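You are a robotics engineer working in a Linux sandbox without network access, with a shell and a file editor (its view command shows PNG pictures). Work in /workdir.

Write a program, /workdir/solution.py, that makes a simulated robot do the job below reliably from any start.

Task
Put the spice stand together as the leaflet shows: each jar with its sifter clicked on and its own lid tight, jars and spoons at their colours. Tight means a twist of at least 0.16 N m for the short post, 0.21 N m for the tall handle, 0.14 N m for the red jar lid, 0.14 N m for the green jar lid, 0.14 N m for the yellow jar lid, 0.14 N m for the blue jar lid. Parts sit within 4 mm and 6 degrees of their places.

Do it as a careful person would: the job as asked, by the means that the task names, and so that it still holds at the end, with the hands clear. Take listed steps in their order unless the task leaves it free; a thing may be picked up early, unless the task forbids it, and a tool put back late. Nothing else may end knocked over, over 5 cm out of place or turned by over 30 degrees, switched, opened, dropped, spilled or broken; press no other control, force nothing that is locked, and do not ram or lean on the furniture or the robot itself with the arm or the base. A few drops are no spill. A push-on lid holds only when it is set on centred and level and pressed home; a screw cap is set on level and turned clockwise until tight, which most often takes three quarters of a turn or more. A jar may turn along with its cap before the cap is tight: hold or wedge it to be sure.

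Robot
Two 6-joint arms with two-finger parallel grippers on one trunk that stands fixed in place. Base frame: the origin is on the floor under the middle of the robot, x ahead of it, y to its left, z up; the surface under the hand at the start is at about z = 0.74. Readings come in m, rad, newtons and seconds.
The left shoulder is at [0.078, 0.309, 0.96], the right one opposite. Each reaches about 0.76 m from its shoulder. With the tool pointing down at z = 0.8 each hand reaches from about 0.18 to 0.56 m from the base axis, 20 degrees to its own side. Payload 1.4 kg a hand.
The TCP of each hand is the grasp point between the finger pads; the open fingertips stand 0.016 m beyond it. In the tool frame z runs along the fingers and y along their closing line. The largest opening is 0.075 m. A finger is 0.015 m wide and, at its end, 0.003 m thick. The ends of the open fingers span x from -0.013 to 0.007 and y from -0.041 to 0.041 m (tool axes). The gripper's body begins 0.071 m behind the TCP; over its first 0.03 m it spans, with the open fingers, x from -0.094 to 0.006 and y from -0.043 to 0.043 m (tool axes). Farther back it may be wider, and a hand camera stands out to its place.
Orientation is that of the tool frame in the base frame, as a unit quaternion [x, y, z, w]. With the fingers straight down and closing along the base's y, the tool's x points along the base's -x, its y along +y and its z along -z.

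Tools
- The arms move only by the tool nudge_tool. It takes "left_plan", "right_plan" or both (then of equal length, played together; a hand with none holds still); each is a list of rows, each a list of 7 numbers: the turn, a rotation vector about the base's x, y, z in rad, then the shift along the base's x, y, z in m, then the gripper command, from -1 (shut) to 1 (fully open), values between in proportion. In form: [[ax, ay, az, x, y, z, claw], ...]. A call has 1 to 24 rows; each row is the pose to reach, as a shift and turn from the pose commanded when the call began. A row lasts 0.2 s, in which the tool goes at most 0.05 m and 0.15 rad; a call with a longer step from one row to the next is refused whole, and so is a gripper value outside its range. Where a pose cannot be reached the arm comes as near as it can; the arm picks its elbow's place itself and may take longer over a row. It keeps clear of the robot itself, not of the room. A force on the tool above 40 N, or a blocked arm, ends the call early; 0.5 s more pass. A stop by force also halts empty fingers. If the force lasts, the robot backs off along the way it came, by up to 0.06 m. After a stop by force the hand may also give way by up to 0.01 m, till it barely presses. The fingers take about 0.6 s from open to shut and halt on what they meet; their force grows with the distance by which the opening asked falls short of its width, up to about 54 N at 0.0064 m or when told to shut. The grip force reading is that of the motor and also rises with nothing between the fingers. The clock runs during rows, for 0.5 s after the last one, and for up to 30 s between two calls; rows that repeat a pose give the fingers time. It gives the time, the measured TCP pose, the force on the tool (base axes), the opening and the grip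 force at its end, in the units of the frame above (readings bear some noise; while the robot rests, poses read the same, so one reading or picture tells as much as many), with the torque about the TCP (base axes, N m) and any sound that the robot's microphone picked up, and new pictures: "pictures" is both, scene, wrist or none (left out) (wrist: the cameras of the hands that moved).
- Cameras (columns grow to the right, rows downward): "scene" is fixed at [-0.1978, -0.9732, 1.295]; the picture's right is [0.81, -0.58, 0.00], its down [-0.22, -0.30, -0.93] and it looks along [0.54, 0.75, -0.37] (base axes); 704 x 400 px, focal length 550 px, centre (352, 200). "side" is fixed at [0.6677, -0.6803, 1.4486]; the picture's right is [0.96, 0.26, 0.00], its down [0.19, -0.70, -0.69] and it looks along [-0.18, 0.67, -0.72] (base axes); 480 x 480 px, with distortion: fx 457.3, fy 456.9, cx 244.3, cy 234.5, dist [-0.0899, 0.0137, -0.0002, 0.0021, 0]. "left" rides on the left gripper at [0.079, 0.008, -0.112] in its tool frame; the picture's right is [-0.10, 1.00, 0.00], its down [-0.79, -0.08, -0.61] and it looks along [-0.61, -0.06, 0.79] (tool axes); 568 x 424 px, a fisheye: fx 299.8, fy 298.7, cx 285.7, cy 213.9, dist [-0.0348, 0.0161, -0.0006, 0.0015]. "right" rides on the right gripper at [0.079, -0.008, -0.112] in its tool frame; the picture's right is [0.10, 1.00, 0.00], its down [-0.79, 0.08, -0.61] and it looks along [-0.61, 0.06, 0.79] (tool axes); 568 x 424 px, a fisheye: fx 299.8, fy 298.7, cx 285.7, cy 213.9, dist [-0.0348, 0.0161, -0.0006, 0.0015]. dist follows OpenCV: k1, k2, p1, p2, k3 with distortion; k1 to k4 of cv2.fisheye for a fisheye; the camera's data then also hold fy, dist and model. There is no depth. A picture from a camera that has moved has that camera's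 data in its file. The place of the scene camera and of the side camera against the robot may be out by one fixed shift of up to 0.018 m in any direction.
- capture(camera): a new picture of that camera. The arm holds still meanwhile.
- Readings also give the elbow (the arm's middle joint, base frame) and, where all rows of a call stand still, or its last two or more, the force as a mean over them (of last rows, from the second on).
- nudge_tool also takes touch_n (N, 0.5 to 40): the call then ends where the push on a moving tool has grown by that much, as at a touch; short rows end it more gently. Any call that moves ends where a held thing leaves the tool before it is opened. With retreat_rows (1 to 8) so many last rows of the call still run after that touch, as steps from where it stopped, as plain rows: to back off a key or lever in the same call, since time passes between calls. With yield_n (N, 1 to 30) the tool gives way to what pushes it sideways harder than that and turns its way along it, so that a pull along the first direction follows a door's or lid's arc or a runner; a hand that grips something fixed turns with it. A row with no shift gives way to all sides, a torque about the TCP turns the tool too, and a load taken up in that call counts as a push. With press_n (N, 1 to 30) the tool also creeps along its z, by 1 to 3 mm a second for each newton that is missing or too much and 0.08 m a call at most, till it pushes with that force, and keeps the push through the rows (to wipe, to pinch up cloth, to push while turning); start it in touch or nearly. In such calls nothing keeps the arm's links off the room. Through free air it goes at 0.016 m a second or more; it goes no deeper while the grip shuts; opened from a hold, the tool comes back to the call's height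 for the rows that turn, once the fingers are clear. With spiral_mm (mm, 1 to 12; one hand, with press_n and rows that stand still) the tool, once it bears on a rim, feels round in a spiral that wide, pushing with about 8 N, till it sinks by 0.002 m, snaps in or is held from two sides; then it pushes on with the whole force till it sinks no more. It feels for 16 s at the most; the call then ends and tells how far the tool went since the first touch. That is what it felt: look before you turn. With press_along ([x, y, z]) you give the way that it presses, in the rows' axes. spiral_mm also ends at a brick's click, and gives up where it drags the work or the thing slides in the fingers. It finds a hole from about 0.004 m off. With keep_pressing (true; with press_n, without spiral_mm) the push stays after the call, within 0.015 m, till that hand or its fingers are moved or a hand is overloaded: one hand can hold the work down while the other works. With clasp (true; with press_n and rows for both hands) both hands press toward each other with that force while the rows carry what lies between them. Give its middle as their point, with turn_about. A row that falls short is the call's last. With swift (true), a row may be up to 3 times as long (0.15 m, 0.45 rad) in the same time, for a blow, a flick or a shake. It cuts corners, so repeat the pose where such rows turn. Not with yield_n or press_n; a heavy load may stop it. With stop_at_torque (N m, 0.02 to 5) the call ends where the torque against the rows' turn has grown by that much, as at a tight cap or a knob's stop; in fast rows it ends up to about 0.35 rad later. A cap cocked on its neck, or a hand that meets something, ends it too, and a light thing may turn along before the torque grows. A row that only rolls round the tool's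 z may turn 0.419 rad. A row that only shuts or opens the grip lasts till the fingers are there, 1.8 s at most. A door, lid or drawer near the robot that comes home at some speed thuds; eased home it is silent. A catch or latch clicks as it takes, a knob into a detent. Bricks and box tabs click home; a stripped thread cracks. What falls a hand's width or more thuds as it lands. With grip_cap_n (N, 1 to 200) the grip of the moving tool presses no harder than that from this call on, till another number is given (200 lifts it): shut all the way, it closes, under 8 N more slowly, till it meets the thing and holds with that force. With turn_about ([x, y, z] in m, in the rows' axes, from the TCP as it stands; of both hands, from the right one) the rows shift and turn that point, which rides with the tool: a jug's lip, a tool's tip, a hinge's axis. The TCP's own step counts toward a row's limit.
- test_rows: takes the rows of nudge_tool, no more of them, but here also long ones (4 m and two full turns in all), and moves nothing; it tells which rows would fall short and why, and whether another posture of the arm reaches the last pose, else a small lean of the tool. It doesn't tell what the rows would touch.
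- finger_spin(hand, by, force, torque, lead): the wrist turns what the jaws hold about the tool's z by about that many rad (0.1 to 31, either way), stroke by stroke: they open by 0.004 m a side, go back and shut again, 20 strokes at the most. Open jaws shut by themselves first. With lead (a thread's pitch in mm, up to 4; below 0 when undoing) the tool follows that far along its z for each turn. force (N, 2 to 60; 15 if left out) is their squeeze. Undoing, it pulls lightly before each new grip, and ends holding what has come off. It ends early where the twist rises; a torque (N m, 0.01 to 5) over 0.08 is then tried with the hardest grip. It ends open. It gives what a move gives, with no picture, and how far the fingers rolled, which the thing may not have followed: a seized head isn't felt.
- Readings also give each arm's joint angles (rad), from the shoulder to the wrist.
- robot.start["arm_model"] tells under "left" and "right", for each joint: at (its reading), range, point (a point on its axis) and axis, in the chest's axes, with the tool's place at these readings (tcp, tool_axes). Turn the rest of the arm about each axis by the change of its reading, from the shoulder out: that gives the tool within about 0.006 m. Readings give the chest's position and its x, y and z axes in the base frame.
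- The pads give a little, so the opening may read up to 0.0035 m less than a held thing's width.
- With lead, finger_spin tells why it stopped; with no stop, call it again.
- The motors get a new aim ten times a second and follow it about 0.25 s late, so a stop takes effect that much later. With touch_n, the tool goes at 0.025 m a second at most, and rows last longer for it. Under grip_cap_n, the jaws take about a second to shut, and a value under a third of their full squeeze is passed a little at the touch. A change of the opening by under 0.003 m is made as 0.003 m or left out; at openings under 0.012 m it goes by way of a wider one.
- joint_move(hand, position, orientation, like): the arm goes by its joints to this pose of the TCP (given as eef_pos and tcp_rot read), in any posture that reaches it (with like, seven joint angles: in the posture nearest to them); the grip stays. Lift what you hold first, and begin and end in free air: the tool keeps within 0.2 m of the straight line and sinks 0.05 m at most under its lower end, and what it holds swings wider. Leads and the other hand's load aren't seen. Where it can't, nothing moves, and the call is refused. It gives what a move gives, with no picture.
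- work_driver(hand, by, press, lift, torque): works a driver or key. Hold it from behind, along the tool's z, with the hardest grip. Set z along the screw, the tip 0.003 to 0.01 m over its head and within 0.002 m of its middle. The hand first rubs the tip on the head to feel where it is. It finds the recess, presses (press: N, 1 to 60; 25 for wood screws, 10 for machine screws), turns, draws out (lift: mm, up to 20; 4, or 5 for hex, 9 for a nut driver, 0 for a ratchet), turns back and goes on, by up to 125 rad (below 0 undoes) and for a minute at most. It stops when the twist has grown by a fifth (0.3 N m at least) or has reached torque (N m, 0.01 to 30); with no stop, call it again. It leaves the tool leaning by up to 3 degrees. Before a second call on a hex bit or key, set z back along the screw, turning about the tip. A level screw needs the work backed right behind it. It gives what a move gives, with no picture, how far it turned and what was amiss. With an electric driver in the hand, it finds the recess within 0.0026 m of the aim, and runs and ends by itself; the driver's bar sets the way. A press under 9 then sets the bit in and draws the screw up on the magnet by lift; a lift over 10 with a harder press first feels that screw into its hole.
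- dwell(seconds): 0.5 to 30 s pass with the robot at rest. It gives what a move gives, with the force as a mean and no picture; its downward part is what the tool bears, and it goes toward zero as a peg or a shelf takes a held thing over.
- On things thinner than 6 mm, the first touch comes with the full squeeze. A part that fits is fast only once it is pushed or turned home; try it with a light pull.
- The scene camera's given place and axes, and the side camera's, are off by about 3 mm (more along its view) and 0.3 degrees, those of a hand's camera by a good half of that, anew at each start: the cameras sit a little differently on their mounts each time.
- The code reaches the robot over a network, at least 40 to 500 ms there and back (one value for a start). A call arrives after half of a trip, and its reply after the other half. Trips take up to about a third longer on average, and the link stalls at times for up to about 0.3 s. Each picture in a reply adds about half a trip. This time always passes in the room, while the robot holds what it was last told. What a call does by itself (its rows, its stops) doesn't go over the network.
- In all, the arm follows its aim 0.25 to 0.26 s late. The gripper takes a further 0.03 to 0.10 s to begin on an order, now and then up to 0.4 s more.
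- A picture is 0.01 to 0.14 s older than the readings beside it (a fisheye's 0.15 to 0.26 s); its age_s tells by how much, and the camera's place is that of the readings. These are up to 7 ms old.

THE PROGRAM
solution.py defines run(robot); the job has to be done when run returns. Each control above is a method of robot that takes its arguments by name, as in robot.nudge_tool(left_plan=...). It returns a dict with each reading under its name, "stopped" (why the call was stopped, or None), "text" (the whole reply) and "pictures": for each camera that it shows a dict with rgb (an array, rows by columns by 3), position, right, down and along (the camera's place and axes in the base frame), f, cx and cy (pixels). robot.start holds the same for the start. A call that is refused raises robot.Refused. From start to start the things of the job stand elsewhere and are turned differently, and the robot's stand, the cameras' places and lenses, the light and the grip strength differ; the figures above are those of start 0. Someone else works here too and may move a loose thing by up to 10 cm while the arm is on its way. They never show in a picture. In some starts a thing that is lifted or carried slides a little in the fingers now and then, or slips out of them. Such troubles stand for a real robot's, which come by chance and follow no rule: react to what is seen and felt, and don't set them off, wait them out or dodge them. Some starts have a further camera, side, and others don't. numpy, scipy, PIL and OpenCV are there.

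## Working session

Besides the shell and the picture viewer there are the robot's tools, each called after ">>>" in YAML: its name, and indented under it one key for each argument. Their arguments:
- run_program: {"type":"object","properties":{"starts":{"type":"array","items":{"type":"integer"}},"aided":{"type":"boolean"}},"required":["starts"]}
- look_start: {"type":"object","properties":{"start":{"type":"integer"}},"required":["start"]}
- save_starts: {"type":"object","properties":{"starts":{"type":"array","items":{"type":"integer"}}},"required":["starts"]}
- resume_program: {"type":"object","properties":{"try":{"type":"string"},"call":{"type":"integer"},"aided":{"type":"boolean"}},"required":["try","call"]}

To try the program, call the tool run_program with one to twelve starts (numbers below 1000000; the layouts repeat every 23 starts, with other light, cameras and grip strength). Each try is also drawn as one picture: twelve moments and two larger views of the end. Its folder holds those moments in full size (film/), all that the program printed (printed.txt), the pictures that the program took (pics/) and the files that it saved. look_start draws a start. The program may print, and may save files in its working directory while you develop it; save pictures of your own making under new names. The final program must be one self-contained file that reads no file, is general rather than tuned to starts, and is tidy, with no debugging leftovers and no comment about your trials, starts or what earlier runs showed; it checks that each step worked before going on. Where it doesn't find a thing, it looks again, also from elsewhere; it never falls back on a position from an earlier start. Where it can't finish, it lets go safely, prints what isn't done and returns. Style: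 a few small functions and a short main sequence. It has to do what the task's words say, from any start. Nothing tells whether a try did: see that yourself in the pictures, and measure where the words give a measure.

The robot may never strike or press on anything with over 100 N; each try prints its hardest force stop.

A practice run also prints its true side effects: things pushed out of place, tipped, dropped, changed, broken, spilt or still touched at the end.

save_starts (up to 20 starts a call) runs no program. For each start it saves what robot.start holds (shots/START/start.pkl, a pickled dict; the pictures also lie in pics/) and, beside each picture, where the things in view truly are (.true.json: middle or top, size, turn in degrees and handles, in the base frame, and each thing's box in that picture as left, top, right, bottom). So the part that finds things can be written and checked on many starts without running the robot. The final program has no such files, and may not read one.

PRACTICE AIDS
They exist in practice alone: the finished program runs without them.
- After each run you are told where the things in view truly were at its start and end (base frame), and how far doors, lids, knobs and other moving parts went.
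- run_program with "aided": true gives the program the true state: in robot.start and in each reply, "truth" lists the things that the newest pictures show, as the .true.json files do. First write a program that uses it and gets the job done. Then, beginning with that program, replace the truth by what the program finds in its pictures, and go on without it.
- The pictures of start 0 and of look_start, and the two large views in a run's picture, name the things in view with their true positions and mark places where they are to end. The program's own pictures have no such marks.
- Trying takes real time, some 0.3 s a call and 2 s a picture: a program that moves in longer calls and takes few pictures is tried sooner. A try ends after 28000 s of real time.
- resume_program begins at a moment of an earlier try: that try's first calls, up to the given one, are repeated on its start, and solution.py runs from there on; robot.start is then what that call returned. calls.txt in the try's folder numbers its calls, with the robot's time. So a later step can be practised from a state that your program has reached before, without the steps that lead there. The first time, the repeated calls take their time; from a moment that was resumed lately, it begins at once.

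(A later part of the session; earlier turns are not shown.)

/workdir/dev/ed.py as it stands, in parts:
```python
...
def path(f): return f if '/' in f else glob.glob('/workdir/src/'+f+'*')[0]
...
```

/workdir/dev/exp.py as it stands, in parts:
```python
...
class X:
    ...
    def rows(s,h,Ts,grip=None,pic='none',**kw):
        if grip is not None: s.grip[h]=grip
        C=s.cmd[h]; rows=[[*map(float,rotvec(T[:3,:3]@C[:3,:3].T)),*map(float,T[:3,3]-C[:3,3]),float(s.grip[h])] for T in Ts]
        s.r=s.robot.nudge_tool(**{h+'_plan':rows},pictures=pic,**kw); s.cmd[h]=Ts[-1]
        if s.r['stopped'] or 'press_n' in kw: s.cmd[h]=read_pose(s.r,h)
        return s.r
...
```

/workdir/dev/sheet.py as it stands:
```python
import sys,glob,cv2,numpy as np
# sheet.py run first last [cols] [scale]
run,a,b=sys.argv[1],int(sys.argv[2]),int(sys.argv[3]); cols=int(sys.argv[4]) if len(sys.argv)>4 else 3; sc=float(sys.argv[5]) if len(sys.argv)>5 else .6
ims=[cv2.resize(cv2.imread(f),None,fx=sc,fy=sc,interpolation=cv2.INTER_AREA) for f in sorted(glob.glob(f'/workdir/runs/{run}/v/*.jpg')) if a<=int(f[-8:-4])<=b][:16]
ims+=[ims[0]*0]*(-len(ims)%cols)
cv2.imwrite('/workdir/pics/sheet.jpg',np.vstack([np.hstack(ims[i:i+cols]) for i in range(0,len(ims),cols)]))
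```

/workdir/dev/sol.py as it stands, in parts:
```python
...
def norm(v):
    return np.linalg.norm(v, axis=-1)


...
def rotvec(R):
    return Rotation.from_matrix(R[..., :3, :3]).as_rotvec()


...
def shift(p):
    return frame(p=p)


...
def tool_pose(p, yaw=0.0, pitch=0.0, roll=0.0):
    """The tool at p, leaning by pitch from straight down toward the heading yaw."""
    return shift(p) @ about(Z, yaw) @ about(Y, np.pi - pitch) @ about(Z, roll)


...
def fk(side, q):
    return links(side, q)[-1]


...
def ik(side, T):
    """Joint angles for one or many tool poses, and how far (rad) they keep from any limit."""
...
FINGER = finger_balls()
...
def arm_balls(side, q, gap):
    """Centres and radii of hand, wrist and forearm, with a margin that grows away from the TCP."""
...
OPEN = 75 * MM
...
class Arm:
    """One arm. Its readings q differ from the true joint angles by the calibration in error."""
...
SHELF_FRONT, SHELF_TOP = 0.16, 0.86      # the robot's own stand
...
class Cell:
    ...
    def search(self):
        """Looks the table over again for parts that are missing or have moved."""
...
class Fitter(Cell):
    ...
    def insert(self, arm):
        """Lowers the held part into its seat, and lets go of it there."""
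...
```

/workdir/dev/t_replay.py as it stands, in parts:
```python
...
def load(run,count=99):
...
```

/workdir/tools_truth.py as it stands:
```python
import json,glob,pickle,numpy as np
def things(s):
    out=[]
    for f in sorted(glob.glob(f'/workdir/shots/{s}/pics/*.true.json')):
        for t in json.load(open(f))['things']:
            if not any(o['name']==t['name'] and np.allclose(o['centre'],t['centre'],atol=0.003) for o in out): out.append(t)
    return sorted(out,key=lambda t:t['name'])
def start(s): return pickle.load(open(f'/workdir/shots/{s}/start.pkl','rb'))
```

```bash
cd /workdir && cat > dev/lg.sh <<'EOF'
#!/bin/bash
# lg.sh run from to [width]
awk -v a=$2 -v b=$3 '{n=$1; gsub(/\[/,"",n)} /^\[/ && n+0>=a && n+0<=b' /workdir/runs/$1/log.txt | sed -E 's/^\[([0-9]+) [0-9]+s\]/\1/; s/  +/ /g; s/\[ /[/g; s/ \]/]/g' | cut -c1-${4:-200}
EOF
chmod +x dev/lg.sh; dev/lg.sh 034_start16 637 652 330; echo; dev/lg.sh 034_start16 771 783 330;  dev/lg.sh 034_start16 816 850; echo; dev/lg.sh 034_start16 1124 1130 330
```

```text
637 find sifter 0.76 [0.219, 0.036] up 16
637 lost: []
637 MOVE r sifter h5 tilt10 pitch10 incl0 -> up [0.33, -0.04] last
639 look sifter 1.00 moved [-2.5 -5.5 -0.1] 0.0deg low: red spoon 0.47 yellow jar 0.48
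640 robot: right hand out of reach, approached as far as the arm can: row 2 (row 2: the arm would meet the robot's body; short by 0.008 m and 0.0 rad)
641 TROUBLE the right arm was stopped
645 MOUNT sifter real 1387 cpu 57 pics 236 moves 1092
645 MOVE r sifter h5 tilt10 pitch10 incl0 -> up [0.33, -0.04] last
647 look sifter 1.00 moved [0.3 -0.2 -0.] 0.0deg low: yellow jar 0.43
649 look sifter 0.81 moved [0. -0.1 0.] 0.0deg low:
650 robot: right hand out of reach, approached as far as the arm can: row 1 (row 1: the arm would meet the robot's body; short by 0.011 m and 0.0 rad)
651 TROUBLE the right arm was stopped

771 look blue lid 0.79 moved [-0.1 1.3 0.6] 0.6deg low:
771 CONFIRM blue lid [-0.4 0.1 6.1] tilt 0.5
771 STROKE blue lid left span 90 tilt 40 cost 6.7
775 look blue lid 0.98 moved [0.5 -0.2 1.1] 1.1deg low:
777 look blue lid 0.88 moved [0. 0.1 -0.] 0.4deg low:
778 settle 1 [-0. 0.3 1.1] bias [0.8 -2.4 -0.2 -0.7 -0.1 2.1] spare 0.40
779 settle 1 [0.1 -0.5 -0.3] bias [-0.2 -1.8 -1.3 1.9 -0.3 3.4] spare 0.40
780 grip 44.9 F 50
781 robot: left hand out of reach, approached as far as the arm can: row 7 (row 7: the arm would meet the robot's body; short by 0.01 m and 0.035 rad)
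782 push [-0. -0. -28.] off [0.9 -0.1 -0.4] rot [0. -0.3 0.6] F [0.1, 0.4, 1.1] Mz 0.00 axis -0.00
782 TROUBLE the blue lid cannot be turned
816 MOUNT blue lid real 1682 cpu 67 pics 282 moves 1331
816 STROKE blue lid left span 75 tilt 30 cost 6.8
818 look blue lid 1.00 moved [-0.1 -0.1 0.] 0.0deg low:
820 look blue lid 0.91 moved [-0.1 -0.1 0.] 0.0deg low:
821 settle 1 [-0.9 0.7 -0.5] bias [-1.2 0.3 -5.5 2.6 0.1 1.7] spare 0.65
824 settle 3 [-0.6 0.9 0.3] bias [-2. -0.8 -3.6 -1.4 1. -0.4] spare 0.65
825 grip 44.4 F 49
826 push [-0. -0. -28.] off [-3.7 3.8 -5.3] rot [1.2 0.9 -0.5] F [1.0, -4.3, 26.4] Mz 0.05 axis 0.08
827 push [-0. -0. -28.] off [-4.2 6.4 -9.8] rot [1.7 0.1 -0.4] F [-0.5, -2.4, 23.0] Mz 0.09 axis 0.10
831 look blue lid 0.95 moved [-0. -0.4 -0.1] 0.3deg low:
832 settle 1 [0.3 -0.4 -0.7] bias [-0.6 -2.7 -2.2 -1.4 1.7 -2.5] spare 0.65
833 grip 44.9 F 50
834 push [-0. -0. -28.] off [-4.4 3.2 -5.5] rot [0.9 1.1 0.1] F [1.4, -2.0, 26.3] Mz 0.07 axis 0.09
835 push [-0. -0. -28.] off [-5.1 6.4 -9.3] rot [2. 0.4 -0.] F [-0.5, -2.8, 23.4] Mz 0.10 axis 0.12
839 look blue lid 0.93 moved [-0.2 0.2 -0.1] 0.2deg low:
840 settle 1 [0.4 -1. 0.3] bias [-1.4 -3.2 -0.3 -1. -0.4 -3.] spare 0.65
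841 grip 44.6 F 50
842 push [-0. -0. -28.] off [-3.7 4.4 -6.8] rot [1. 0.6 0.1] F [-0.2, -1.4, 25.0] Mz 0.06 axis 0.07
843 push [-0. -0. -28.] off [-5.1 6.3 -8.9] rot [1.6 0.5 0.3] F [1.7, -3.4, 23.8] Mz 0.07 axis 0.08
847 look blue lid 0.95 moved [0.2 0.2 0.1] 0.2deg low:
848 settle 1 [0.8 0.6 0.3] bias [0.5 -3.2 0.5 -2. -0.4 -2.3] spare 0.65
849 grip 45.1 F 50
850 push [-0. -0. -28.] off [-3.6 3.7 -4.7] rot [0.7 0.6 -0.2] F [1.2, -3.1, 26.7] Mz 0.10 axis 0.12

1124 look red lid 0.83 moved [3.7 -1.6 -0.7] 0.0deg low: sifter 0.38
1124 CONFIRM red lid [-0.4 -0.2 -0.4] tilt 0.4
1124 DONE red lid
1124 MOUNT yellow lid real 2692 cpu 80 pics 363 moves 2248
1124 MOVE r yellow lid h12 tilt20 pitch20 incl0 -> up [0.35, 0.05] last
1128 look yellow lid 1.00 moved [-0.1 0. 0.] 0.0deg low:
1129 robot: right hand out of reach, approached as far as the arm can: row 3 (row 3: the arm would meet the robot's body; short by 0.009 m and 0.0 rad)
1129 TROUBLE the right arm was stopped
```

```bash
cd /workdir && ls runs/034_start16 | head -50 | tr '\n' ' '; head -c 600 runs/034_start16/calls.txt; echo; sed -n 638,643p runs/034_start16/calls.txt | cut -c1-400; cat dev/t_shelf2.py | head -30; grep -h "robot:" runs/034_start*/log.txt | sed -E 's/^\[[0-9]+ [0-9]+s\] +robot: +//; s/[0-9.]+/N/g' | cut -c1-150 | sort | uniq -c | sort -rn | head -20
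```

```text
calls.txt ck_0056.pkl ck_0205.pkl ck_0233.pkl ck_0372.pkl ck_0405.pkl ck_0432.pkl ck_0459.pkl ck_0489.pkl ck_0526.pkl ck_0561.pkl ck_0602.pkl ck_0645.pkl ck_0655.pkl ck_0663.pkl ck_0674.pkl ck_0684.pkl ck_0692.pkl ck_0732.pkl ck_0787.pkl ck_0801.pkl ck_0816.pkl ck_0890.pkl ck_0917.pkl ck_1022.pkl ck_1124.pkl ck_1134.pkl ck_1144.pkl ck_1153.pkl ck_1268.pkl ck_1301.pkl ck_1379.pkl film film.png log.txt pics printed.txt solution.py v 1 0.9 s joint_move
2 1.9 s joint_move
3 4.3 s nudge_tool
4 6.3 s nudge_tool
5 7.3 s nudge_tool
6 9.6 s nudge_tool
7 10.6 s nudge_tool
8 13.6 s nudge_tool
9 14.6 s nudge_tool
10 17.8 s nudge_tool
11 18.8 s nudge_tool
12 20.8 s nudge_tool
13 21.7 s nudge_tool
14 25.1 s nudge_tool
15 26.1 s nudge_tool
16 29.8 s nudge_tool
17 33.1 s nudge_tool
18 34.2 s nudge_tool
19 37.9 s nudge_tool
20 38.9 s nudge_tool
21 42.1 s nudge_tool
22 44.5 s nudge_tool
23 45.5 s nudge_tool
24 47.7 s nudge_tool
25 48.8 s nudge_tool
26 51.8 s nudge_tool
27 52.8 s nudge_tool
28 56.0 s nudge_tool
29 57.1 s nudge_tool
30 59.
638 1292.0 s nudge_tool
639 1292.9 s nudge_tool
640 1294.4 s nudge_tool
641 1295.5 s joint_move
642 1296.5 s joint_move
643 1297.5 s joint_move
import sys; sys.path[:0]=['/workdir/dev','/workdir']
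from sol import *
from tools_truth import start
for obs in ({4:(180,317),11:(131,245),13:(118,230),0:(338,313)},{4:(185,347),11:(127,277),13:(123,262)}):
    A=np.zeros((3,3)); b=np.zeros(3)
    for s,(u,v) in obs.items():
        p=start(s)['pictures']['scene']; d=unit(np.array(p['along'])+np.array(p['right'])*(u-p['cx'])/p['f']+np.array(p['down'])*(v-p['cy'])/p['f'])
        M=np.eye(3)-np.outer(d,d); A+=M; b+=M@p['position']
    print(np.linalg.solve(A,b))
     19 right hand out of reach, approached as far as the arm can: row N (row N: the arm would meet the robot's body; short by N m and N rad)
      8 heard: snap
      7 stopped in row N (right hand): the torque grew by the amount asked; the commanded pose is now the measured one
      3 left hand out of reach, approached as far as the arm can: row N (row N: the arm would meet the robot's body; short by N m and N rad)
      1 stopped in row N (left hand): the torque grew by the amount asked; the commanded pose is now the measured one
      1 heard: thud
```

```bash
cd /workdir && dev/lg.sh 034_start16 872 890 | grep -vE "settle|look"; echo; dev/lg.sh 034_start16 900 915 ; echo; dev/lg.sh 034_start16 942 1022 | grep -E "push|look"| cut -c1-130; echo;  dev/lg.sh 034_start17 815 928 | grep -E "push|robot"| cut -c1-130 | tail -16
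```

```text
873 grip 44.6 F 50
874 push [-0. -0. -28.] off [-2.9 4.6 -5.3] rot [1. 0.6 0.2] F [1.2, -2.7, 26.2] Mz 0.10 axis 0.12
875 push [-0. -0. -28.] off [-4.7 6. -8.6] rot [1.7 0.2 0.5] F [1.8, -3.3, 23.6] Mz 0.08 axis 0.09
881 grip 44.6 F 50
882 push [-0. -0. -28.] off [-3.6 3.9 -5.7] rot [0.9 0.7 0.3] F [0.0, -1.8, 25.3] Mz 0.10 axis 0.11
883 push [-0. -0. -28.] off [-4.7 6.4 -9.1] rot [2. 0.5 1.4] F [-0.9, -2.9, 23.3] Mz 0.32 axis 0.34
884 push [-0. -0. -28.] off [-4.4 6.4 -8.9] rot [1.9 0.5 1.5] F [-3.4, -0.9, 20.5] Mz 0.35 axis 0.37
885 push [-0. -0. -28.] off [-4.3 6.4 -8.8] rot [2. 0.5 1.4] F [-2.7, 0.5, 20.3] Mz 0.31 axis 0.32
890 CONFIRM blue lid [-0.2 -0.5 0.7] tilt 0.8
890 DONE blue lid
890 MOUNT green lid real 1944 cpu 70 pics 298 moves 1574
890 MOVE r green lid h12 tilt-10 pitch9 incl0 -> up [0.39, -0.01] last

901 look green lid 0.90 moved [-0.8 -0.5 -0.8] 1.0deg low:
903 look green lid 0.95 moved [-0.5 -1.3 -0.5] 0.6deg low:
905 look green lid 0.94 moved [0.3 -0.7 -0.] 0.3deg low:
907 settle 2 [-0.4 -1. -1.] bias [-0.7 -2.8 -1.7 -0.7 0.5 -0.8] spare 0.42
908 push at [0.9 -0.8 12.7] F [-0.9, -0.7, 0.9]
909 push at [0.7 -0. 6.7] F [1.5, 1.5, 4.4]
910 push at [0.5 0.1 6.3] F [3.0, 3.5, 6.8]
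911 look green lid 0.88 moved [-0.2 0.2 -0.] 0.7deg low:
915 look green lid 0.90 moved [1.8 1.8 2.7] 1.0deg low:
915 CONFIRM green lid [-0.5 2. 8.2] tilt 0.9
915 TROUBLE the green lid does not sit in its place

942 look green lid 1.00 moved [1.5 2. 2.2] 0.1deg low:
945 look green lid 0.89 moved [0.4 -0.1 -0.3] 0.2deg low:
947 look green lid 1.00 moved [-0. 0.1 -0.] 0.2deg low:
959 push [-0. -0. -28.] off [-1.8 3.3 -9.4] rot [1.5 0.3 -0.3] F [-2.8, 0.8, 27.3] Mz 0.05 axis 0.05
961 push [-0. -0. -28.] off [-0.6 4.1 -8.] rot [1.4 -0.1 0.1] F [-1.3, 0.6, 25.7] Mz 0.07 axis 0.07
965 look green lid 0.91 moved [0.2 -0.4 0.2] 0.2deg low:
968 push [-0. -0. -28.] off [-2.4 3.4 -6.9] rot [0.9 0.4 0.1] F [-3.4, 2.3, 24.4] Mz 0.10 axis 0.09
970 push [-0. -0. -28.] off [-0.2 4.4 -5.3] rot [1.3 -0.1 0.5] F [-3.8, 2.4, 25.3] Mz 0.09 axis 0.10
974 look green lid 0.94 moved [0.4 0.2 0.4] 0.2deg low:
977 push [-0. -0. -28.] off [-3. 3. -9.] rot [1.3 0.5 -0.] F [0.2, -1.1, 29.9] Mz 0.00 axis 0.00
979 push [-0. -0. -28.] off [-1.1 3.7 -4.5] rot [1.4 -0.2 0.3] F [1.1, -1.1, 27.5] Mz 0.06 axis 0.06
983 look green lid 0.91 moved [0.5 0.1 -0.1] 0.2deg low:
986 push [-0. -0. -28.] off [-3.2 4.3 -9.5] rot [1.6 0.6 0.1] F [-1.7, -1.6, 27.6] Mz 0.04 axis 0.04
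988 push [-0. -0. -28.] off [-1.1 5.3 -5.8] rot [2. -0.2 0.] F [-2.6, 1.7, 25.7] Mz 0.05 axis 0.05
992 look green lid 0.97 moved [0.1 0.7 -0.5] 0.1deg low: green jar 0.47
995 push [-0. -0. -28.] off [-2.1 4. -9.3] rot [1.5 0.4 -0.1] F [-1.2, -0.6, 26.3] Mz 0.08 axis 0.08
997 push [-0. -0. -28.] off [-1.3 4.2 -6.5] rot [1.4 -0. 0.4] F [-2.6, 0.9, 26.6] Mz 0.03 axis 0.03
1001 look green lid 0.89 moved [0. -0.5 0.2] 0.2deg low:
1004 push [-0. -0. -28.] off [-1.7 2.5 -10.] rot [0.9 0.7 0.1] F [-3.6, 2.6, 26.4] Mz 0.08 axis 0.07
1006 push [-0. -0. -28.] off [-0.9 3.9 -7.1] rot [1.3 0.1 0.2] F [-2.3, 1.3, 25.9] Mz 0.02 axis 0.02
1010 look green lid 0.94 moved [0.7 0.1 -0.4] 0.1deg low: green jar 0.44
1013 push [-0. -0. -28.] off [-2.1 3.4 -9.1] rot [1.1 0.6 0.2] F [-1.4, 0.2, 28.0] Mz 0.10 axis 0.10
1015 push [-0. -0. -28.] off [-1.3 3.7 -5.3] rot [1.3 0.2 2.5] F [-3.1, 1.0, 27.7] Mz 0.38 axis 0.39
1016 push [-0. -0. -28.] off [-0.9 4.1 -4.4] rot [1.2 -0. 1.6] F [0.1, -1.1, 26.6] Mz 0.27 axis 0.27
1017 push [-0. -0. -28.] off [-1.5 3.2 -4.] rot [1.1 -0.1 1.6] F [-1.8, -1.3, 26.0] Mz 0.30 axis 0.31
1022 look green lid 0.88 moved [0.3 1.4 -0.3] 0.1deg low:

893 push [-0. -0. -28.] off [-2.1 -1.3 -0.7] rot [-1.2 -0.2 0.] F [-3.7, -1.3, 26.6] Mz -0.02 axis -0.02
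894 push [-0. -0. -28.] off [-3.6 -2.7 -2.1] rot [-1.5 0.1 0.1] F [-1.7, 0.4, 28.9] Mz -0.04 axis -0.04
895 push [-0. -0. -28.] off [-2.5 -1.6 -2.8] rot [-1.4 -0. 0.] F [-4.3, -0.2, 28.9] Mz -0.03 axis -0.03
903 push [-0. -0. -28.] off [-3.4 -1.7 -6.4] rot [-0.8 1.1 0.4] F [-1.8, -1.6, 27.7] Mz 0.10 axis 0.10
905 robot: stopped in row 4 (right hand): the torque grew by the amount asked; the commanded pose is now the measured one
906 push [-0. -0. -28.] off [-0.6 2.6 2.4] rot [-0.6 -0.4 34.6] F [0.7, 0.4, 0.4] Mz -0.02 axis -0.02
907 push [-0. -0. -28.] off [-2.4 0.5 -1.7] rot [-0.9 -0.3 1.8] F [1.4, 3.1, 27.4] Mz 0.17 axis 0.17
908 push [-0. -0. -28.] off [-2. 1.2 -4.] rot [-1.1 -0.1 1.9] F [-2.9, 0.1, 28.1] Mz 0.20 axis 0.20
909 push [-0. -0. -28.] off [-0.8 0.9 -1.5] rot [-1.3 -0.2 2.6] F [-1.3, 0.7, 30.0] Mz 0.28 axis 0.28
910 push [-0. -0. -28.] off [-1.4 -0. -1.6] rot [-1. -0.3 1.9] F [2.8, 3.1, 27.9] Mz 0.29 axis 0.29
911 push [-0. -0. -28.] off [-1.6 -0. -1.7] rot [-0.8 -0.4 1.9] F [2.3, 4.2, 28.3] Mz 0.22 axis 0.22
918 push [-0. -0. -28.] off [-3.9 -2. -5.9] rot [-0.7 1.2 0.4] F [-2.0, -1.0, 28.3] Mz 0.11 axis 0.11
920 robot: stopped in row 2 (right hand): the torque grew by the amount asked; the commanded pose is now the measured one
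921 push [-0. -0. -28.] off [-0.3 2.2 2.5] rot [-0.8 -0.3 42.6] F [1.6, 1.3, 0.2] Mz -0.03 axis -0.03
922 push [-0. -0. -28.] off [-3. -0.1 -1.6] rot [-1.2 -0.4 1.7] F [2.3, 2.6, 27.6] Mz 0.16 axis 0.16
923 push [-0. -0. -28.] off [-2.4 0.4 -4.2] rot [-1.3 -0.1 2.] F [-2.9, -1.3, 29.5] Mz 0.25 axis 0.25
```

```bash
cd /workdir && dev/lg.sh 034_start16 1153 1268 | cut -c1-120 | awk '/push at/{sub(/ F .*/,""); sub(/push at /,""); printf "%s ", $0; next} {print ""; print}' | grep -v '^$'; python3 dev/sheet.py 034_start16 1160 1296 4 0.45
```

```text
1153 MOUNT yellow lid real 2723 cpu 81 pics 367 moves 2274
1153 MOVE r yellow lid h12 tilt10 pitch11 incl0 -> up [0.35, 0.05] last
1155 look yellow lid 1.00 moved [-0. 0. 0.1] 0.0deg low: base 0.42
1157 look yellow lid 1.00 moved [-0. 0. 0.1] 0.0deg low:
1159 look yellow lid 0.97 moved [-0. 0.1 0.] 0.0deg low:
1161 settle 2 [-0.2 -0.2 -0.6] bias [1.5 -3.9 -2.6 1.7 -1.5 1.7] spare 0.51
1162 grip 45.1 F 34
1164 look yellow lid 0.84 moved [-0.2 -0.2 0.] 0.4deg low:
1168 look yellow lid 0.72 moved [0.9 -1.7 -0.8] 0.2deg low:
1170 look yellow lid 0.86 moved [0.2 -0.8 0.5] 0.8deg low:
1171 settle 1 [-0.1 0.3 0.1] bias [-0.3 -5.6 7.2 -4.6 1.5 -2.4] spare 0.41
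1172 [-0.3 1.7 19.5] 1173 [0. 1.7 19.1] 1174 [0.8 -0.4 18.6] 1175 [0.7 0.8 19.5] 1176 [-0.5 1.1 19.5] 1177 [0.5 -0.5 18.5] 1178 [-0.2 1.6 19.3] 1179 [0.8 -0.6 18.5] 1180 [0.6 -1.6 19.] 1181 [-1.7 0.2 19.5] 1182 [-0.7 -1.3 18.6] 1183 [-1.1 1.2 19.4] 1184 [-0.7 0.1 19.1] 1185 [-0.1 0.1 18.6] 1186 [-1.1 1.1 19.6] 1187 [-0.9 0.2 18.6] 
1188 look yellow lid 0.75 moved [0.3 -0.4 0.8] 1.4deg low: green lid 0.47
1191 look yellow lid 0.82 moved [-0.5 -0.1 -1.] 0.8deg low:
1193 settle 2 [-0.2 -1. -1.1] bias [0.7 -1.6 2.9 1.5 1.9 -0.5] spare 0.41
1194 [-0.3 0.5 19.2] 1195 [-0.1 -0.3 19.3] 1196 [-0.1 0. 19.5] 1197 [0.2 -0.6 19.1] 1198 [-1.7 0.2 19.5] 1199 [-0.9 -0.6 18.4] 1200 [-1.5 1.6 18.9] 1201 [-0.7 1.5 18.3] 1202 [0.2 1.2 18.6] 1203 [-0.1 0. 18.9] 1204 [1.1 -1.2 19.1] 1205 [1.5 -0. 20.5] 1206 [1.2 -1.3 20.5] 1207 [2.5 -1.6 20.3] 1208 [0.4 0.2 20.3] 1209 [0.4 -0.9 19.4] 
1210 look yellow lid 0.85 moved [0.3 -0.4 0.2] 0.7deg low:
1213 look yellow lid 0.76 moved [-0.4 0.2 -0.5] 0.3deg low:
1219 settle 6 [-1.1 -2.5 -1.] bias [-0.2 0.5 -2.9 -0.4 1.3 0.3] spare 0.41
1220 [-0.7 1.1 18.7] 1221 [0. 1.8 18.3] 1222 [-0.2 1.3 18.1] 1223 [0. 1.9 18.4] 1224 [-0.2 0.9 17.7] 1225 [0.3 0.7 18.] 1226 [-0.5 -0.1 18.3] 1227 [-1. 0.3 18.9] 1228 [0.2 0.5 18.3] 1229 [-1.3 0.8 18.6] 1230 [-0.8 0.5 17.7] 1231 [0.4 2.2 19.3] 1232 [0.6 0.1 19.] 1233 [1.5 -0.5 19.] 1234 [-1.1 0.5 18.4] 1235 [0.4 -2.2 18.3] 
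1236 look yellow lid 0.74 moved [0. 0.2 0.5] 0.3deg low:
1239 look yellow lid 0.79 moved [-0.9 0.2 -1.3] 0.2deg low:
1240 settle 1 [-0.1 -0. -1.6] bias [0.3 0.5 -2.8 2. 0.2 -0.1] spare 0.42
1241 [-0.4 -0.5 19.2] 1242 [-1.3 0.9 17.9] 1243 [-1.1 0.3 17.6] 1244 [-0.4 1.3 17.3] 1245 [-0.2 -0.4 12.4] 1246 [-1.5 -1.4 8.] 1247 [-1.3 -1.4 7.7] 1248 [-1.3 -1.4 7.8] 1249 [-0.6 -1.7 7.4] 
1250 look yellow lid 0.85 moved [0.3 -0.1 0.9] 0.1deg low:
1251 TROUBLE the yellow lid does not enter its seat
1258 robot: heard: thud
1260 look yellow lid 0.58 moved [-0.1 -0.5 -2.7] 0.3deg low:
1262 look yellow lid 0.53 moved [-0. -0.4 -1.] 1.5deg low:
1264 [154.9 -282.8 -80.2] 
1268 look yellow lid 1.00 moved [9.8 8.2 0.] 0.0deg low:
1268 MOUNT yellow lid real 3083 cpu 85 pics 393 moves 2604
1268 MOVE r yellow lid h12 tilt10 pitch10 incl0 -> up [0.35, 0.05] last
```

View /workdir/pics/sheet.jpg

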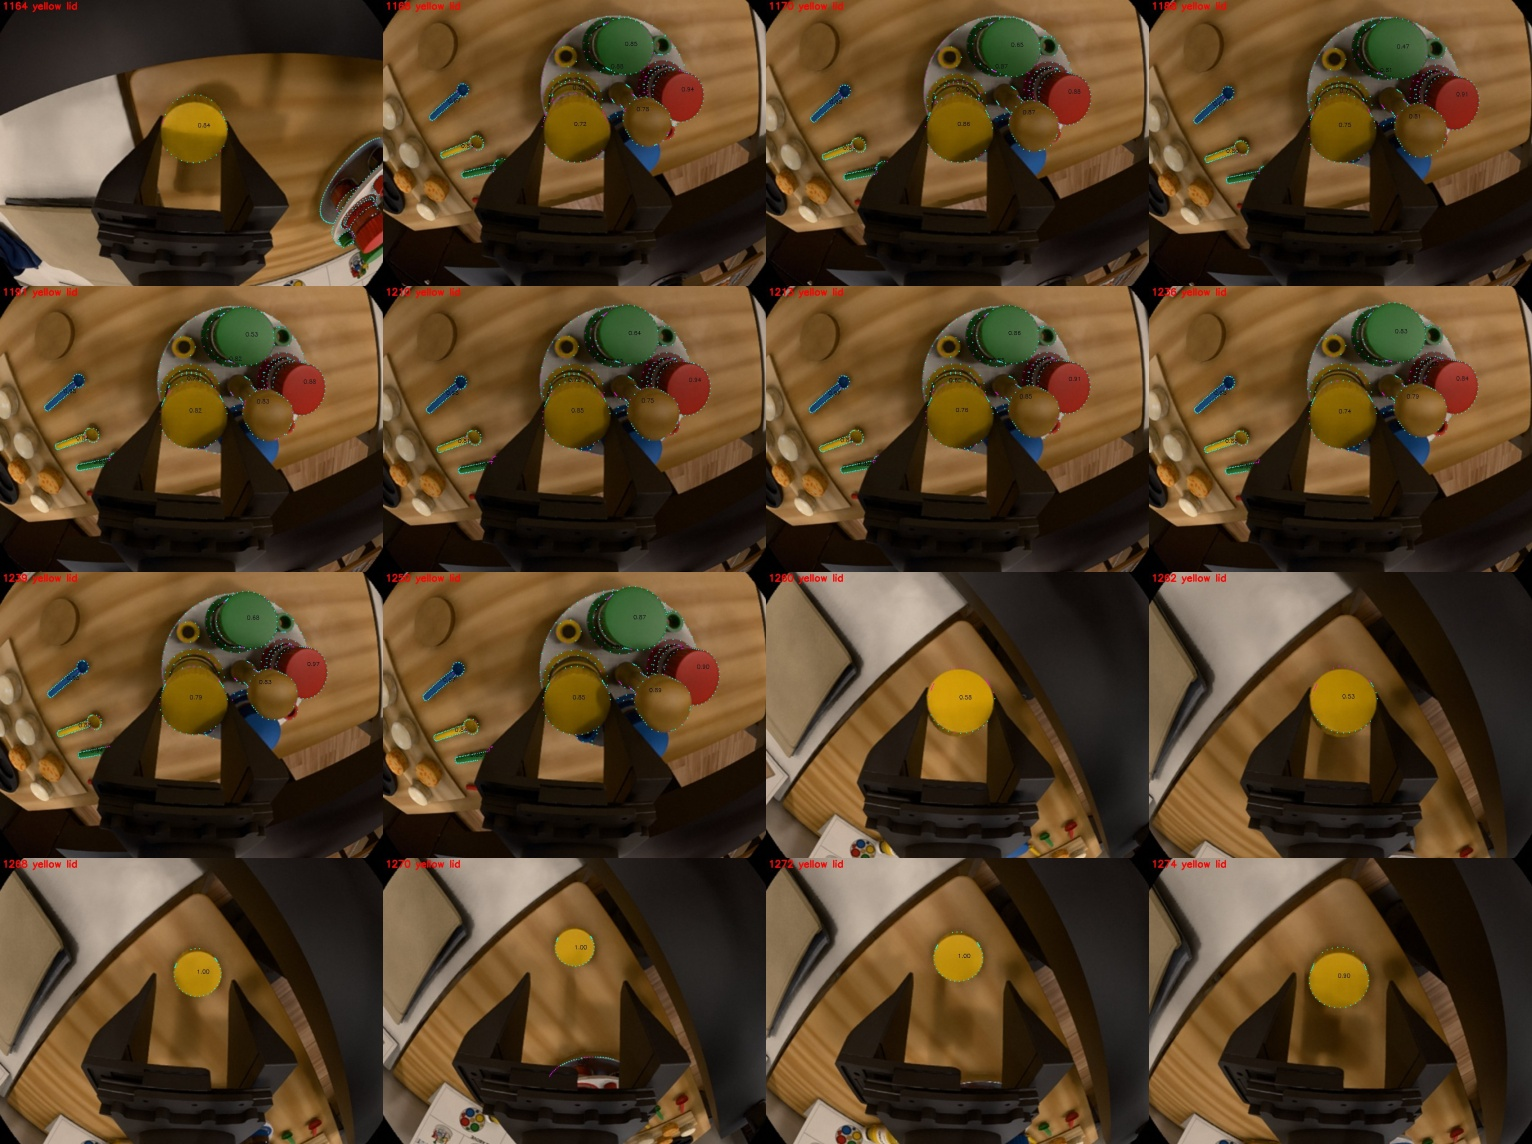

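```bash
cd /workdir && dev/lg.sh 034_start9 531 585 | grep -v settle | cut -c1-130; for s in 16 17 9; do grep -E "MOUNT|push at" runs/034_start$s/log.txt | awk '/MOUNT/{if(n)printf "%s:%d ",name,n; name=$4 ($5=="real"?"":"_" $5); n=0} /push at/{n++} END{print name,n}'; done; python3 dev/sheet.py 034_start9 531 584 4 0.45
```

```text
531 look red jar 0.79 moved [-0.1 -0.3 -0.6] 0.7deg low:
531 CONFIRM red jar [0.1 -0.4 -0.6] tilt 0.7
531 DONE red jar
531 MOUNT green jar real 1154 cpu 50 pics 183 moves 917
531 MOVE r green jar h86 tilt-24 pitch24 incl0 -> up [0.52, -0.08] last
533 look green jar 0.73 moved [-0. 0. 0.] 0.0deg low: blue jar 0.37
535 look green jar 0.77 moved [-0. 0. -0.] 0.0deg low:
537 grip 36.3 F 26
539 look green jar 0.76 moved [2.2 2.2 -0.] 2.1deg low:
539 TROUBLE no free way for the right arm
543 look green jar 0.72 moved [0.1 0.5 0.4] 0.3deg low:
545 look green jar 0.75 moved [-0.9 0. -0.7] 0.3deg low:
547 push at [-126. -196.3 -16.9] F [0.3, 0.3, 4.1]
551 look green jar 0.74 moved [2. -3.3 0.] 0.1deg low:
551 MOUNT green jar real 1182 cpu 52 pics 190 moves 935
551 MOVE r green jar h86 tilt-24 pitch24 incl0 -> up [0.52, -0.08] last
553 look green jar 0.72 moved [-0.2 -0.2 -0.1] 0.1deg low:
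555 look green jar 0.77 moved [-0.2 -0. -0.] 0.1deg low:
558 grip 36.0 F 26
560 look green jar 0.81 moved [-1. -3. 0.4] 1.8deg low:
560 TROUBLE no free way for the right arm
564 look green jar 0.80 moved [-0.2 0.4 -0.4] 0.2deg low:
566 look green jar 0.79 moved [-0.2 -0.3 -0.3] 0.2deg low:
568 push at [-127.9 -202.6 -17.3] F [-0.1, -0.1, 9.0]
572 look green jar 0.75 moved [0.8 -2.8 0.] 0.1deg low:
572 MOUNT green jar real 1210 cpu 54 pics 198 moves 955
572 MOVE r green jar h86 tilt-35 pitch35 incl0 -> up [0.52, -0.08] last
574 look green jar 0.74 moved [-0. -0.2 -0.] 0.1deg low:
576 look green jar 0.83 moved [-0.1 -0.1 -0.1] 0.1deg low:
582 grip 36.0 F 32
584 look green jar 0.82 moved [-0.2 -1.7 -0.5] 1.4deg low:
584 TROUBLE the green jar cannot be put there as it is held
post:4 plate:5 handle:2 yellow_jar:7 blue_jar:6 red_jar:6 green_jar:7 sifter:2 sifter:2 sifter:3 sifter:2 blue_lid:15 green_lid:3 green_lid:4 red_lid:3 yellow_lid:58 yellow_lid:3 yellow_lid 0
post:2 plate:5 handle:1 handle:2 red_jar:23 green_jar:6 yellow_jar:28 blue_jar:6 sifter:2 sifter:2 sifter:2 sifter:4 yellow_lid:3 blue_lid:6 blue_lid 0
post:3 plate:5 handle:4 red_jar:6 green_jar:1 green_jar:1 green_jar:1 green_jar:1 green_jar:1 green_jar:1 green_jar 0
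```

View /workdir/pics/sheet.jpg

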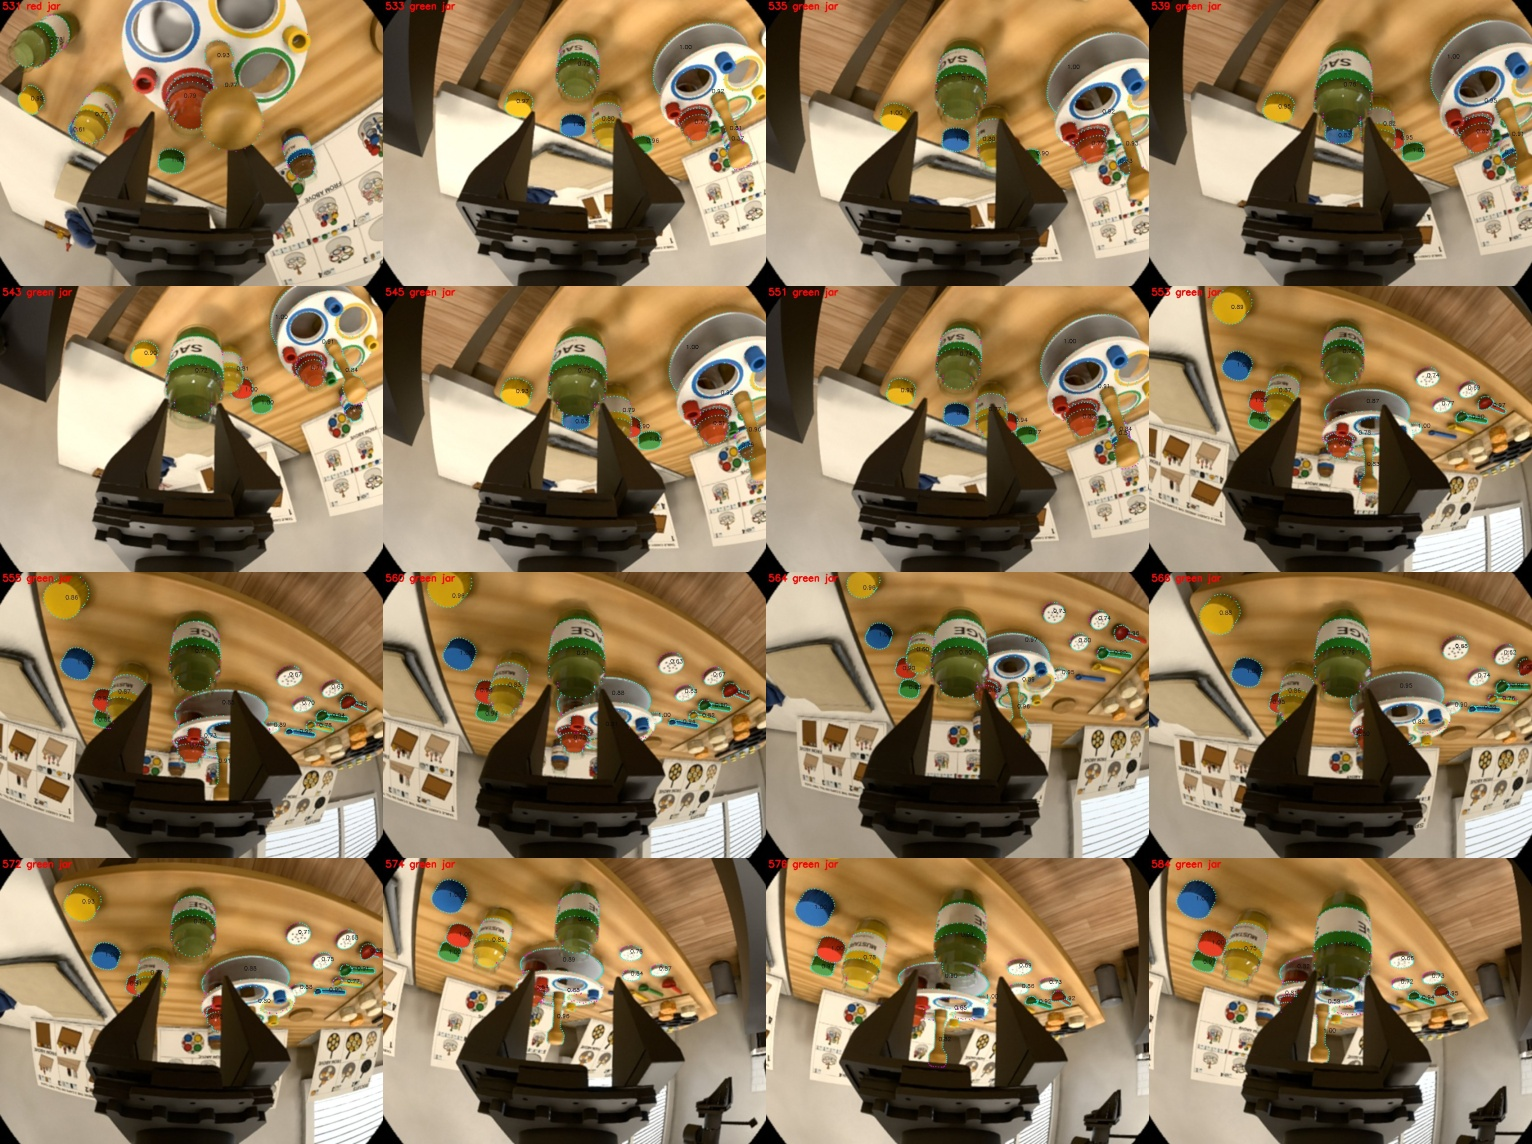

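```bash
cd /workdir && cp solution.py dev/wrapper.py && cat > solution.py <<'EOF'
import sys; sys.path.insert(0,'/workdir/dev')
from hook import *
def run(robot):
    rnd=np.random.default_rng(1); out=[]
    for hand in ('right','left'):
        arm=Arm(robot,hand); start=fk(arm.side,arm.q); n=0
        while n<(450 if hand=='right' else 150):
            p=rnd.uniform([.14,-.2,.70],[.40,.45,.95])*[1,arm.side,1]
            T=tool_pose(p,rnd.uniform(-np.pi,np.pi),rnd.uniform(0,1.0),rnd.uniform(-np.pi,np.pi))
            q,sp=ik(arm.side,T)
            if sp<.08: continue
            c,r=arm_balls(arm.side,q,OPEN); g=(np.maximum(c[:,0]-SHELF_FRONT,c[:,2]-SHELF_TOP)-r).min()
            if not -0.01<g<.08: continue
            A=shift([.06,0,.06])@T
            if ik(arm.side,A)[1]<.05: continue
            qa=ik(arm.side,A)[0]
            poses=np.concatenate([fk(arm.side,np.linspace(arm.q,qa,5)[1:]+np.sin(np.linspace(0,np.pi,5)[1:,None])*[0,0,0,0,0,0]),T[None]])
            plan=np.c_[rotvec(poses[:,:3,:3]@start[:3,:3].T),(poses-start)[:,:3,3],np.ones(len(poses))]
            try: t=robot.test_rows(**{hand+'_plan':plan.tolist()})['text']
            except robot.Refused as e: t='REFUSED '+str(e)
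            out.append((arm.side,T,g,t)); n+=1
    pickle.dump(out,open('rows.pkl','wb'))
    for o in out[:4]: print('%.3f'%o[2],o[3][:400])
EOF
```

```text
(no output)
```

>>> run_program:
  starts: [16]

```text
start 16: the program ran to its end; ended at 171 s after 600 calls; force stops 0; side effects: none; picture: runs/035_start16/film.png
truly, at the start (base frame, m): spice stand base middle [0.352, 0.017, 0.754], turned -90.0 degrees; holder plate middle [0.466, 0.215, 0.763], turned -89.0 degrees; paprika spice jar middle [0.253, -0.139, 0.785], turned 15.0 degrees; red measuring spoon middle [0.227, 0.267, 0.746], turned 170.0 degrees; sage spice jar middle [0.318, -0.128, 0.785], turned -90.0 degrees; green measuring spoon middle [0.291, 0.25, 0.746], turned 176.0 degrees; mustard spice jar middle [0.458, -0.144, 0.785], turned -90.0 degrees; yellow measuring spoon middle [0.343, 0.27, 0.745], turned 178.0 degrees; allspice spice jar middle [0.583, -0.21, 0.785], turned 127.0 degrees; blue measuring spoon middle [0.419, 0.249, 0.745], turned -172.0 degrees; short post middle [0.498, 0.001, 0.753], turned -161.0 degrees; tall handle middle [0.547, -0.107, 0.753], turned -95.0 degrees; white sifter middle [0.225, 0.037, 0.744], turned 134.0 degrees; red jar lid middle [0.385, -0.177, 0.75], turned 104.0 degrees; white sifter middle [0.279, 0.139, 0.744], turned 164.0 degrees; green jar lid middle [0.461, -0.225, 0.75], turned 99.0 degrees
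truly, at the end (base frame, m): spice stand base middle [0.352, 0.017, 0.754], turned -90.0 degrees; holder plate middle [0.466, 0.215, 0.763], turned -89.0 degrees; paprika spice jar middle [0.253, -0.139, 0.785], turned 15.0 degrees; red measuring spoon middle [0.227, 0.267, 0.746], turned 170.0 degrees; sage spice jar middle [0.318, -0.128, 0.785], turned -90.0 degrees; green measuring spoon middle [0.291, 0.25, 0.746], turned 176.0 degrees; mustard spice jar middle [0.458, -0.144, 0.785], turned -90.0 degrees; yellow measuring spoon middle [0.343, 0.27, 0.745], turned 178.0 degrees; allspice spice jar middle [0.583, -0.21, 0.785], turned 127.0 degrees; blue measuring spoon middle [0.419, 0.249, 0.745], turned -172.0 degrees; short post middle [0.498, 0.001, 0.753], turned -161.0 degrees; tall handle middle [0.547, -0.107, 0.753], turned -95.0 degrees; white sifter middle [0.225, 0.037, 0.744], turned 134.0 degrees; red jar lid middle [0.385, -0.177, 0.75], turned 104.0 degrees; white sifter middle [0.279, 0.139, 0.744], turned 164.0 degrees; green jar lid middle [0.461, -0.225, 0.75], turned 99.0 degrees
0.005 every row is in reach
0.070 right hand would fall short: row 3, 4, 5 (row 3: the arm would meet the other arm; short by 0.051 m and 0.209 rad; no clear posture reaches the last pose from here; it does with the tool turned by [0.419, 0.279, 0.157] rad about the base axes)
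0.008 right hand would fall short: row 5 (row 5: the arm would meet the robot's body; short by 0.02 m and 0.0 rad; no clear posture reaches the last pose from here; it does with the tool turned by [0.262, -0.017, -0.017] rad about the base axes)
0.034 right hand would fall short: row 2, 3, 4, 5 (row 2: the arm would meet the other arm; short by 0.015 m and 0.14 rad; no clear posture reaches the last pose from here; it does with the tool turned by [0.279, -0.192, -0.401] rad about the base axes)
```

```bash
cd /workdir && cp dev/wrapper.py solution.py && cat > dev/t_body.py <<'EOF'
import sys,pickle,re; sys.path[:0]=['/workdir/dev']
from sol import *
np.set_printoptions(precision=3,suppress=True,linewidth=200)
D=[]
for side,T,g,t in pickle.load(open('/workdir/runs/035_start16/rows.pkl','rb')):
    if 'every row' in t: D.append((side,T,0))
    elif (m:=re.search(r"short: row 5 \(row 5: the arm would meet the robot's body; short by ([0-9.]+) m and ([0-9.]+)",t)): D.append((side,T,float(m[1])+1e-4))
print(len(D),sum(d[2]>0 for d in D))
bad=np.array([d[2]>0 for d in D])
B=[arm_balls(s,ik(s,T)[0],OPEN) for s,T,_ in D]; C=np.array([b[0] for b in B]); r=B[0][1]
nf=2*len(FINGER); groups={'finger':slice(0,nf),'body':slice(nf,nf+12),'motor':slice(nf+12,nf+14),'stick':slice(nf+14,nf+20),'cam':slice(nf+20,nf+21),'arm':slice(nf+21,None)}
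def gaps(front,top):
    d=np.stack([C[...,0]-front,C[...,2]-top],-1); return norm(np.maximum(d,0))+np.minimum(d.max(-1),0)-r
if __name__=='__main__':
    G=gaps(.16,.86); M=np.array([G[:,s].min(1) for s in groups.values()]).T
    print(list(groups))
    print('ok smallest'); print(np.sort(M[~bad],0)[:6])
    print('bad with the largest gaps')
    for k in np.argsort(-M.min(1)*bad)[:25]: print(M[k],'%.3f'%D[k][2],C[k,G[k].argmin()],D[k][1][:3,3])
EOF
python3 dev/t_body.py
```

```text
469 41
['finger', 'body', 'motor', 'stick', 'cam', 'arm']
ok smallest
[[-0.01   0.     0.018  0.004 -0.01   0.007]
 [-0.009  0.004  0.018  0.008 -0.009  0.011]
 [-0.007  0.012  0.019  0.013 -0.004  0.018]
 [-0.003  0.012  0.019  0.013 -0.003  0.022]
 [-0.003  0.013  0.02   0.015 -0.002  0.022]
 [-0.002  0.013  0.026  0.016 -0.001  0.028]]
bad with the largest gaps
[0.048 0.076 0.112 0.109 0.091 0.145] 0.057 [ 0.206 -0.358  0.879] [ 0.202 -0.384  0.91 ]
[0.041 0.057 0.086 0.154 0.206 0.126] 0.023 [ 0.174 -0.176  0.915] [ 0.21  -0.286  0.937]
[0.034 0.084 0.105 0.157 0.175 0.159] 0.073 [ 0.142 -0.31   0.896] [ 0.167 -0.279  0.91 ]
[0.033 0.05  0.084 0.069 0.049 0.125] 0.064 [0.196 0.263 0.879] [0.218 0.311 0.86 ]
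[0.032 0.083 0.1   0.15  0.171 0.155] 0.004 [0.184 0.308 0.885] [0.219 0.329 0.895]
[0.032 0.087 0.113 0.13  0.121 0.163] 0.010 [ 0.194 -0.339  0.858] [ 0.199 -0.302  0.876]
[0.026 0.041 0.074 0.075 0.063 0.116] 0.025 [0.196 0.394 0.867] [0.203 0.346 0.824]
[0.033 0.076 0.103 0.048 0.022 0.135] 0.049 [ 0.107 -0.309  0.905] [ 0.192 -0.433  0.902]
[0.019 0.067 0.094 0.087 0.071 0.14 ] 0.024 [ 0.182 -0.206  0.864] [ 0.205 -0.239  0.859]
[0.015 0.051 0.082 0.089 0.074 0.129] 0.057 [0.178 0.361 0.87 ] [0.199 0.32  0.853]
[0.011 0.082 0.095 0.131 0.121 0.151] 0.028 [0.125 0.291 0.872] [0.16  0.269 0.881]
[0.008 0.068 0.094 0.12  0.111 0.145] 0.020 [ 0.17  -0.368  0.85 ] [ 0.178 -0.333  0.871]
[0.006 0.082 0.104 0.112 0.095 0.157] 0.075 [ 0.116 -0.39   0.867] [ 0.143 -0.365  0.886]
[0.002 0.058 0.075 0.127 0.136 0.13 ] 0.025 [ 0.143 -0.271  0.864] [ 0.182 -0.28   0.876]
[0.002 0.054 0.071 0.12  0.146 0.125] 0.004 [ 0.163 -0.089  0.824] [ 0.197 -0.063  0.822]
[0.001 0.016 0.039 0.023 0.004 0.045] 0.006 [0.176 0.315 0.814] [0.218 0.293 0.754]
[0.001 0.073 0.101 0.093 0.073 0.15 ] 0.015 [0.12  0.108 0.863] [0.154 0.122 0.884]
[0.001 0.012 0.016 0.067 0.091 0.022] 0.005 [ 0.176 -0.284  0.782] [ 0.261 -0.366  0.778]
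[0.    0.03  0.057 0.073 0.06  0.105] 0.007 [0.168 0.131 0.859] [0.179 0.087 0.826]
[0.01  0.053 0.079 0.114 0.105 0.119] 0.000 [0.165 0.184 0.873] [0.206 0.181 0.894]
[0.022 0.048 0.079 0.137 0.168 0.125] 0.000 [ 0.108 -0.044  0.898] [ 0.225 -0.04   0.903]
[0.039 0.05  0.084 0.038 0.018 0.099] 0.000 [ 0.201 -0.431  0.84 ] [ 0.254 -0.291  0.828]
[0.049 0.089 0.11  0.161 0.175 0.16 ] 0.000 [ 0.204 -0.045  0.892] [ 0.254 -0.038  0.878]
[0.052 0.077 0.109 0.17  0.213 0.153] 0.000 [ 0.15  -0.081  0.927] [ 0.261 -0.041  0.926]
[0.054 0.056 0.085 0.034 0.021 0.108] 0.000 [0.151 0.101 0.904] [0.237 0.119 0.783]
```

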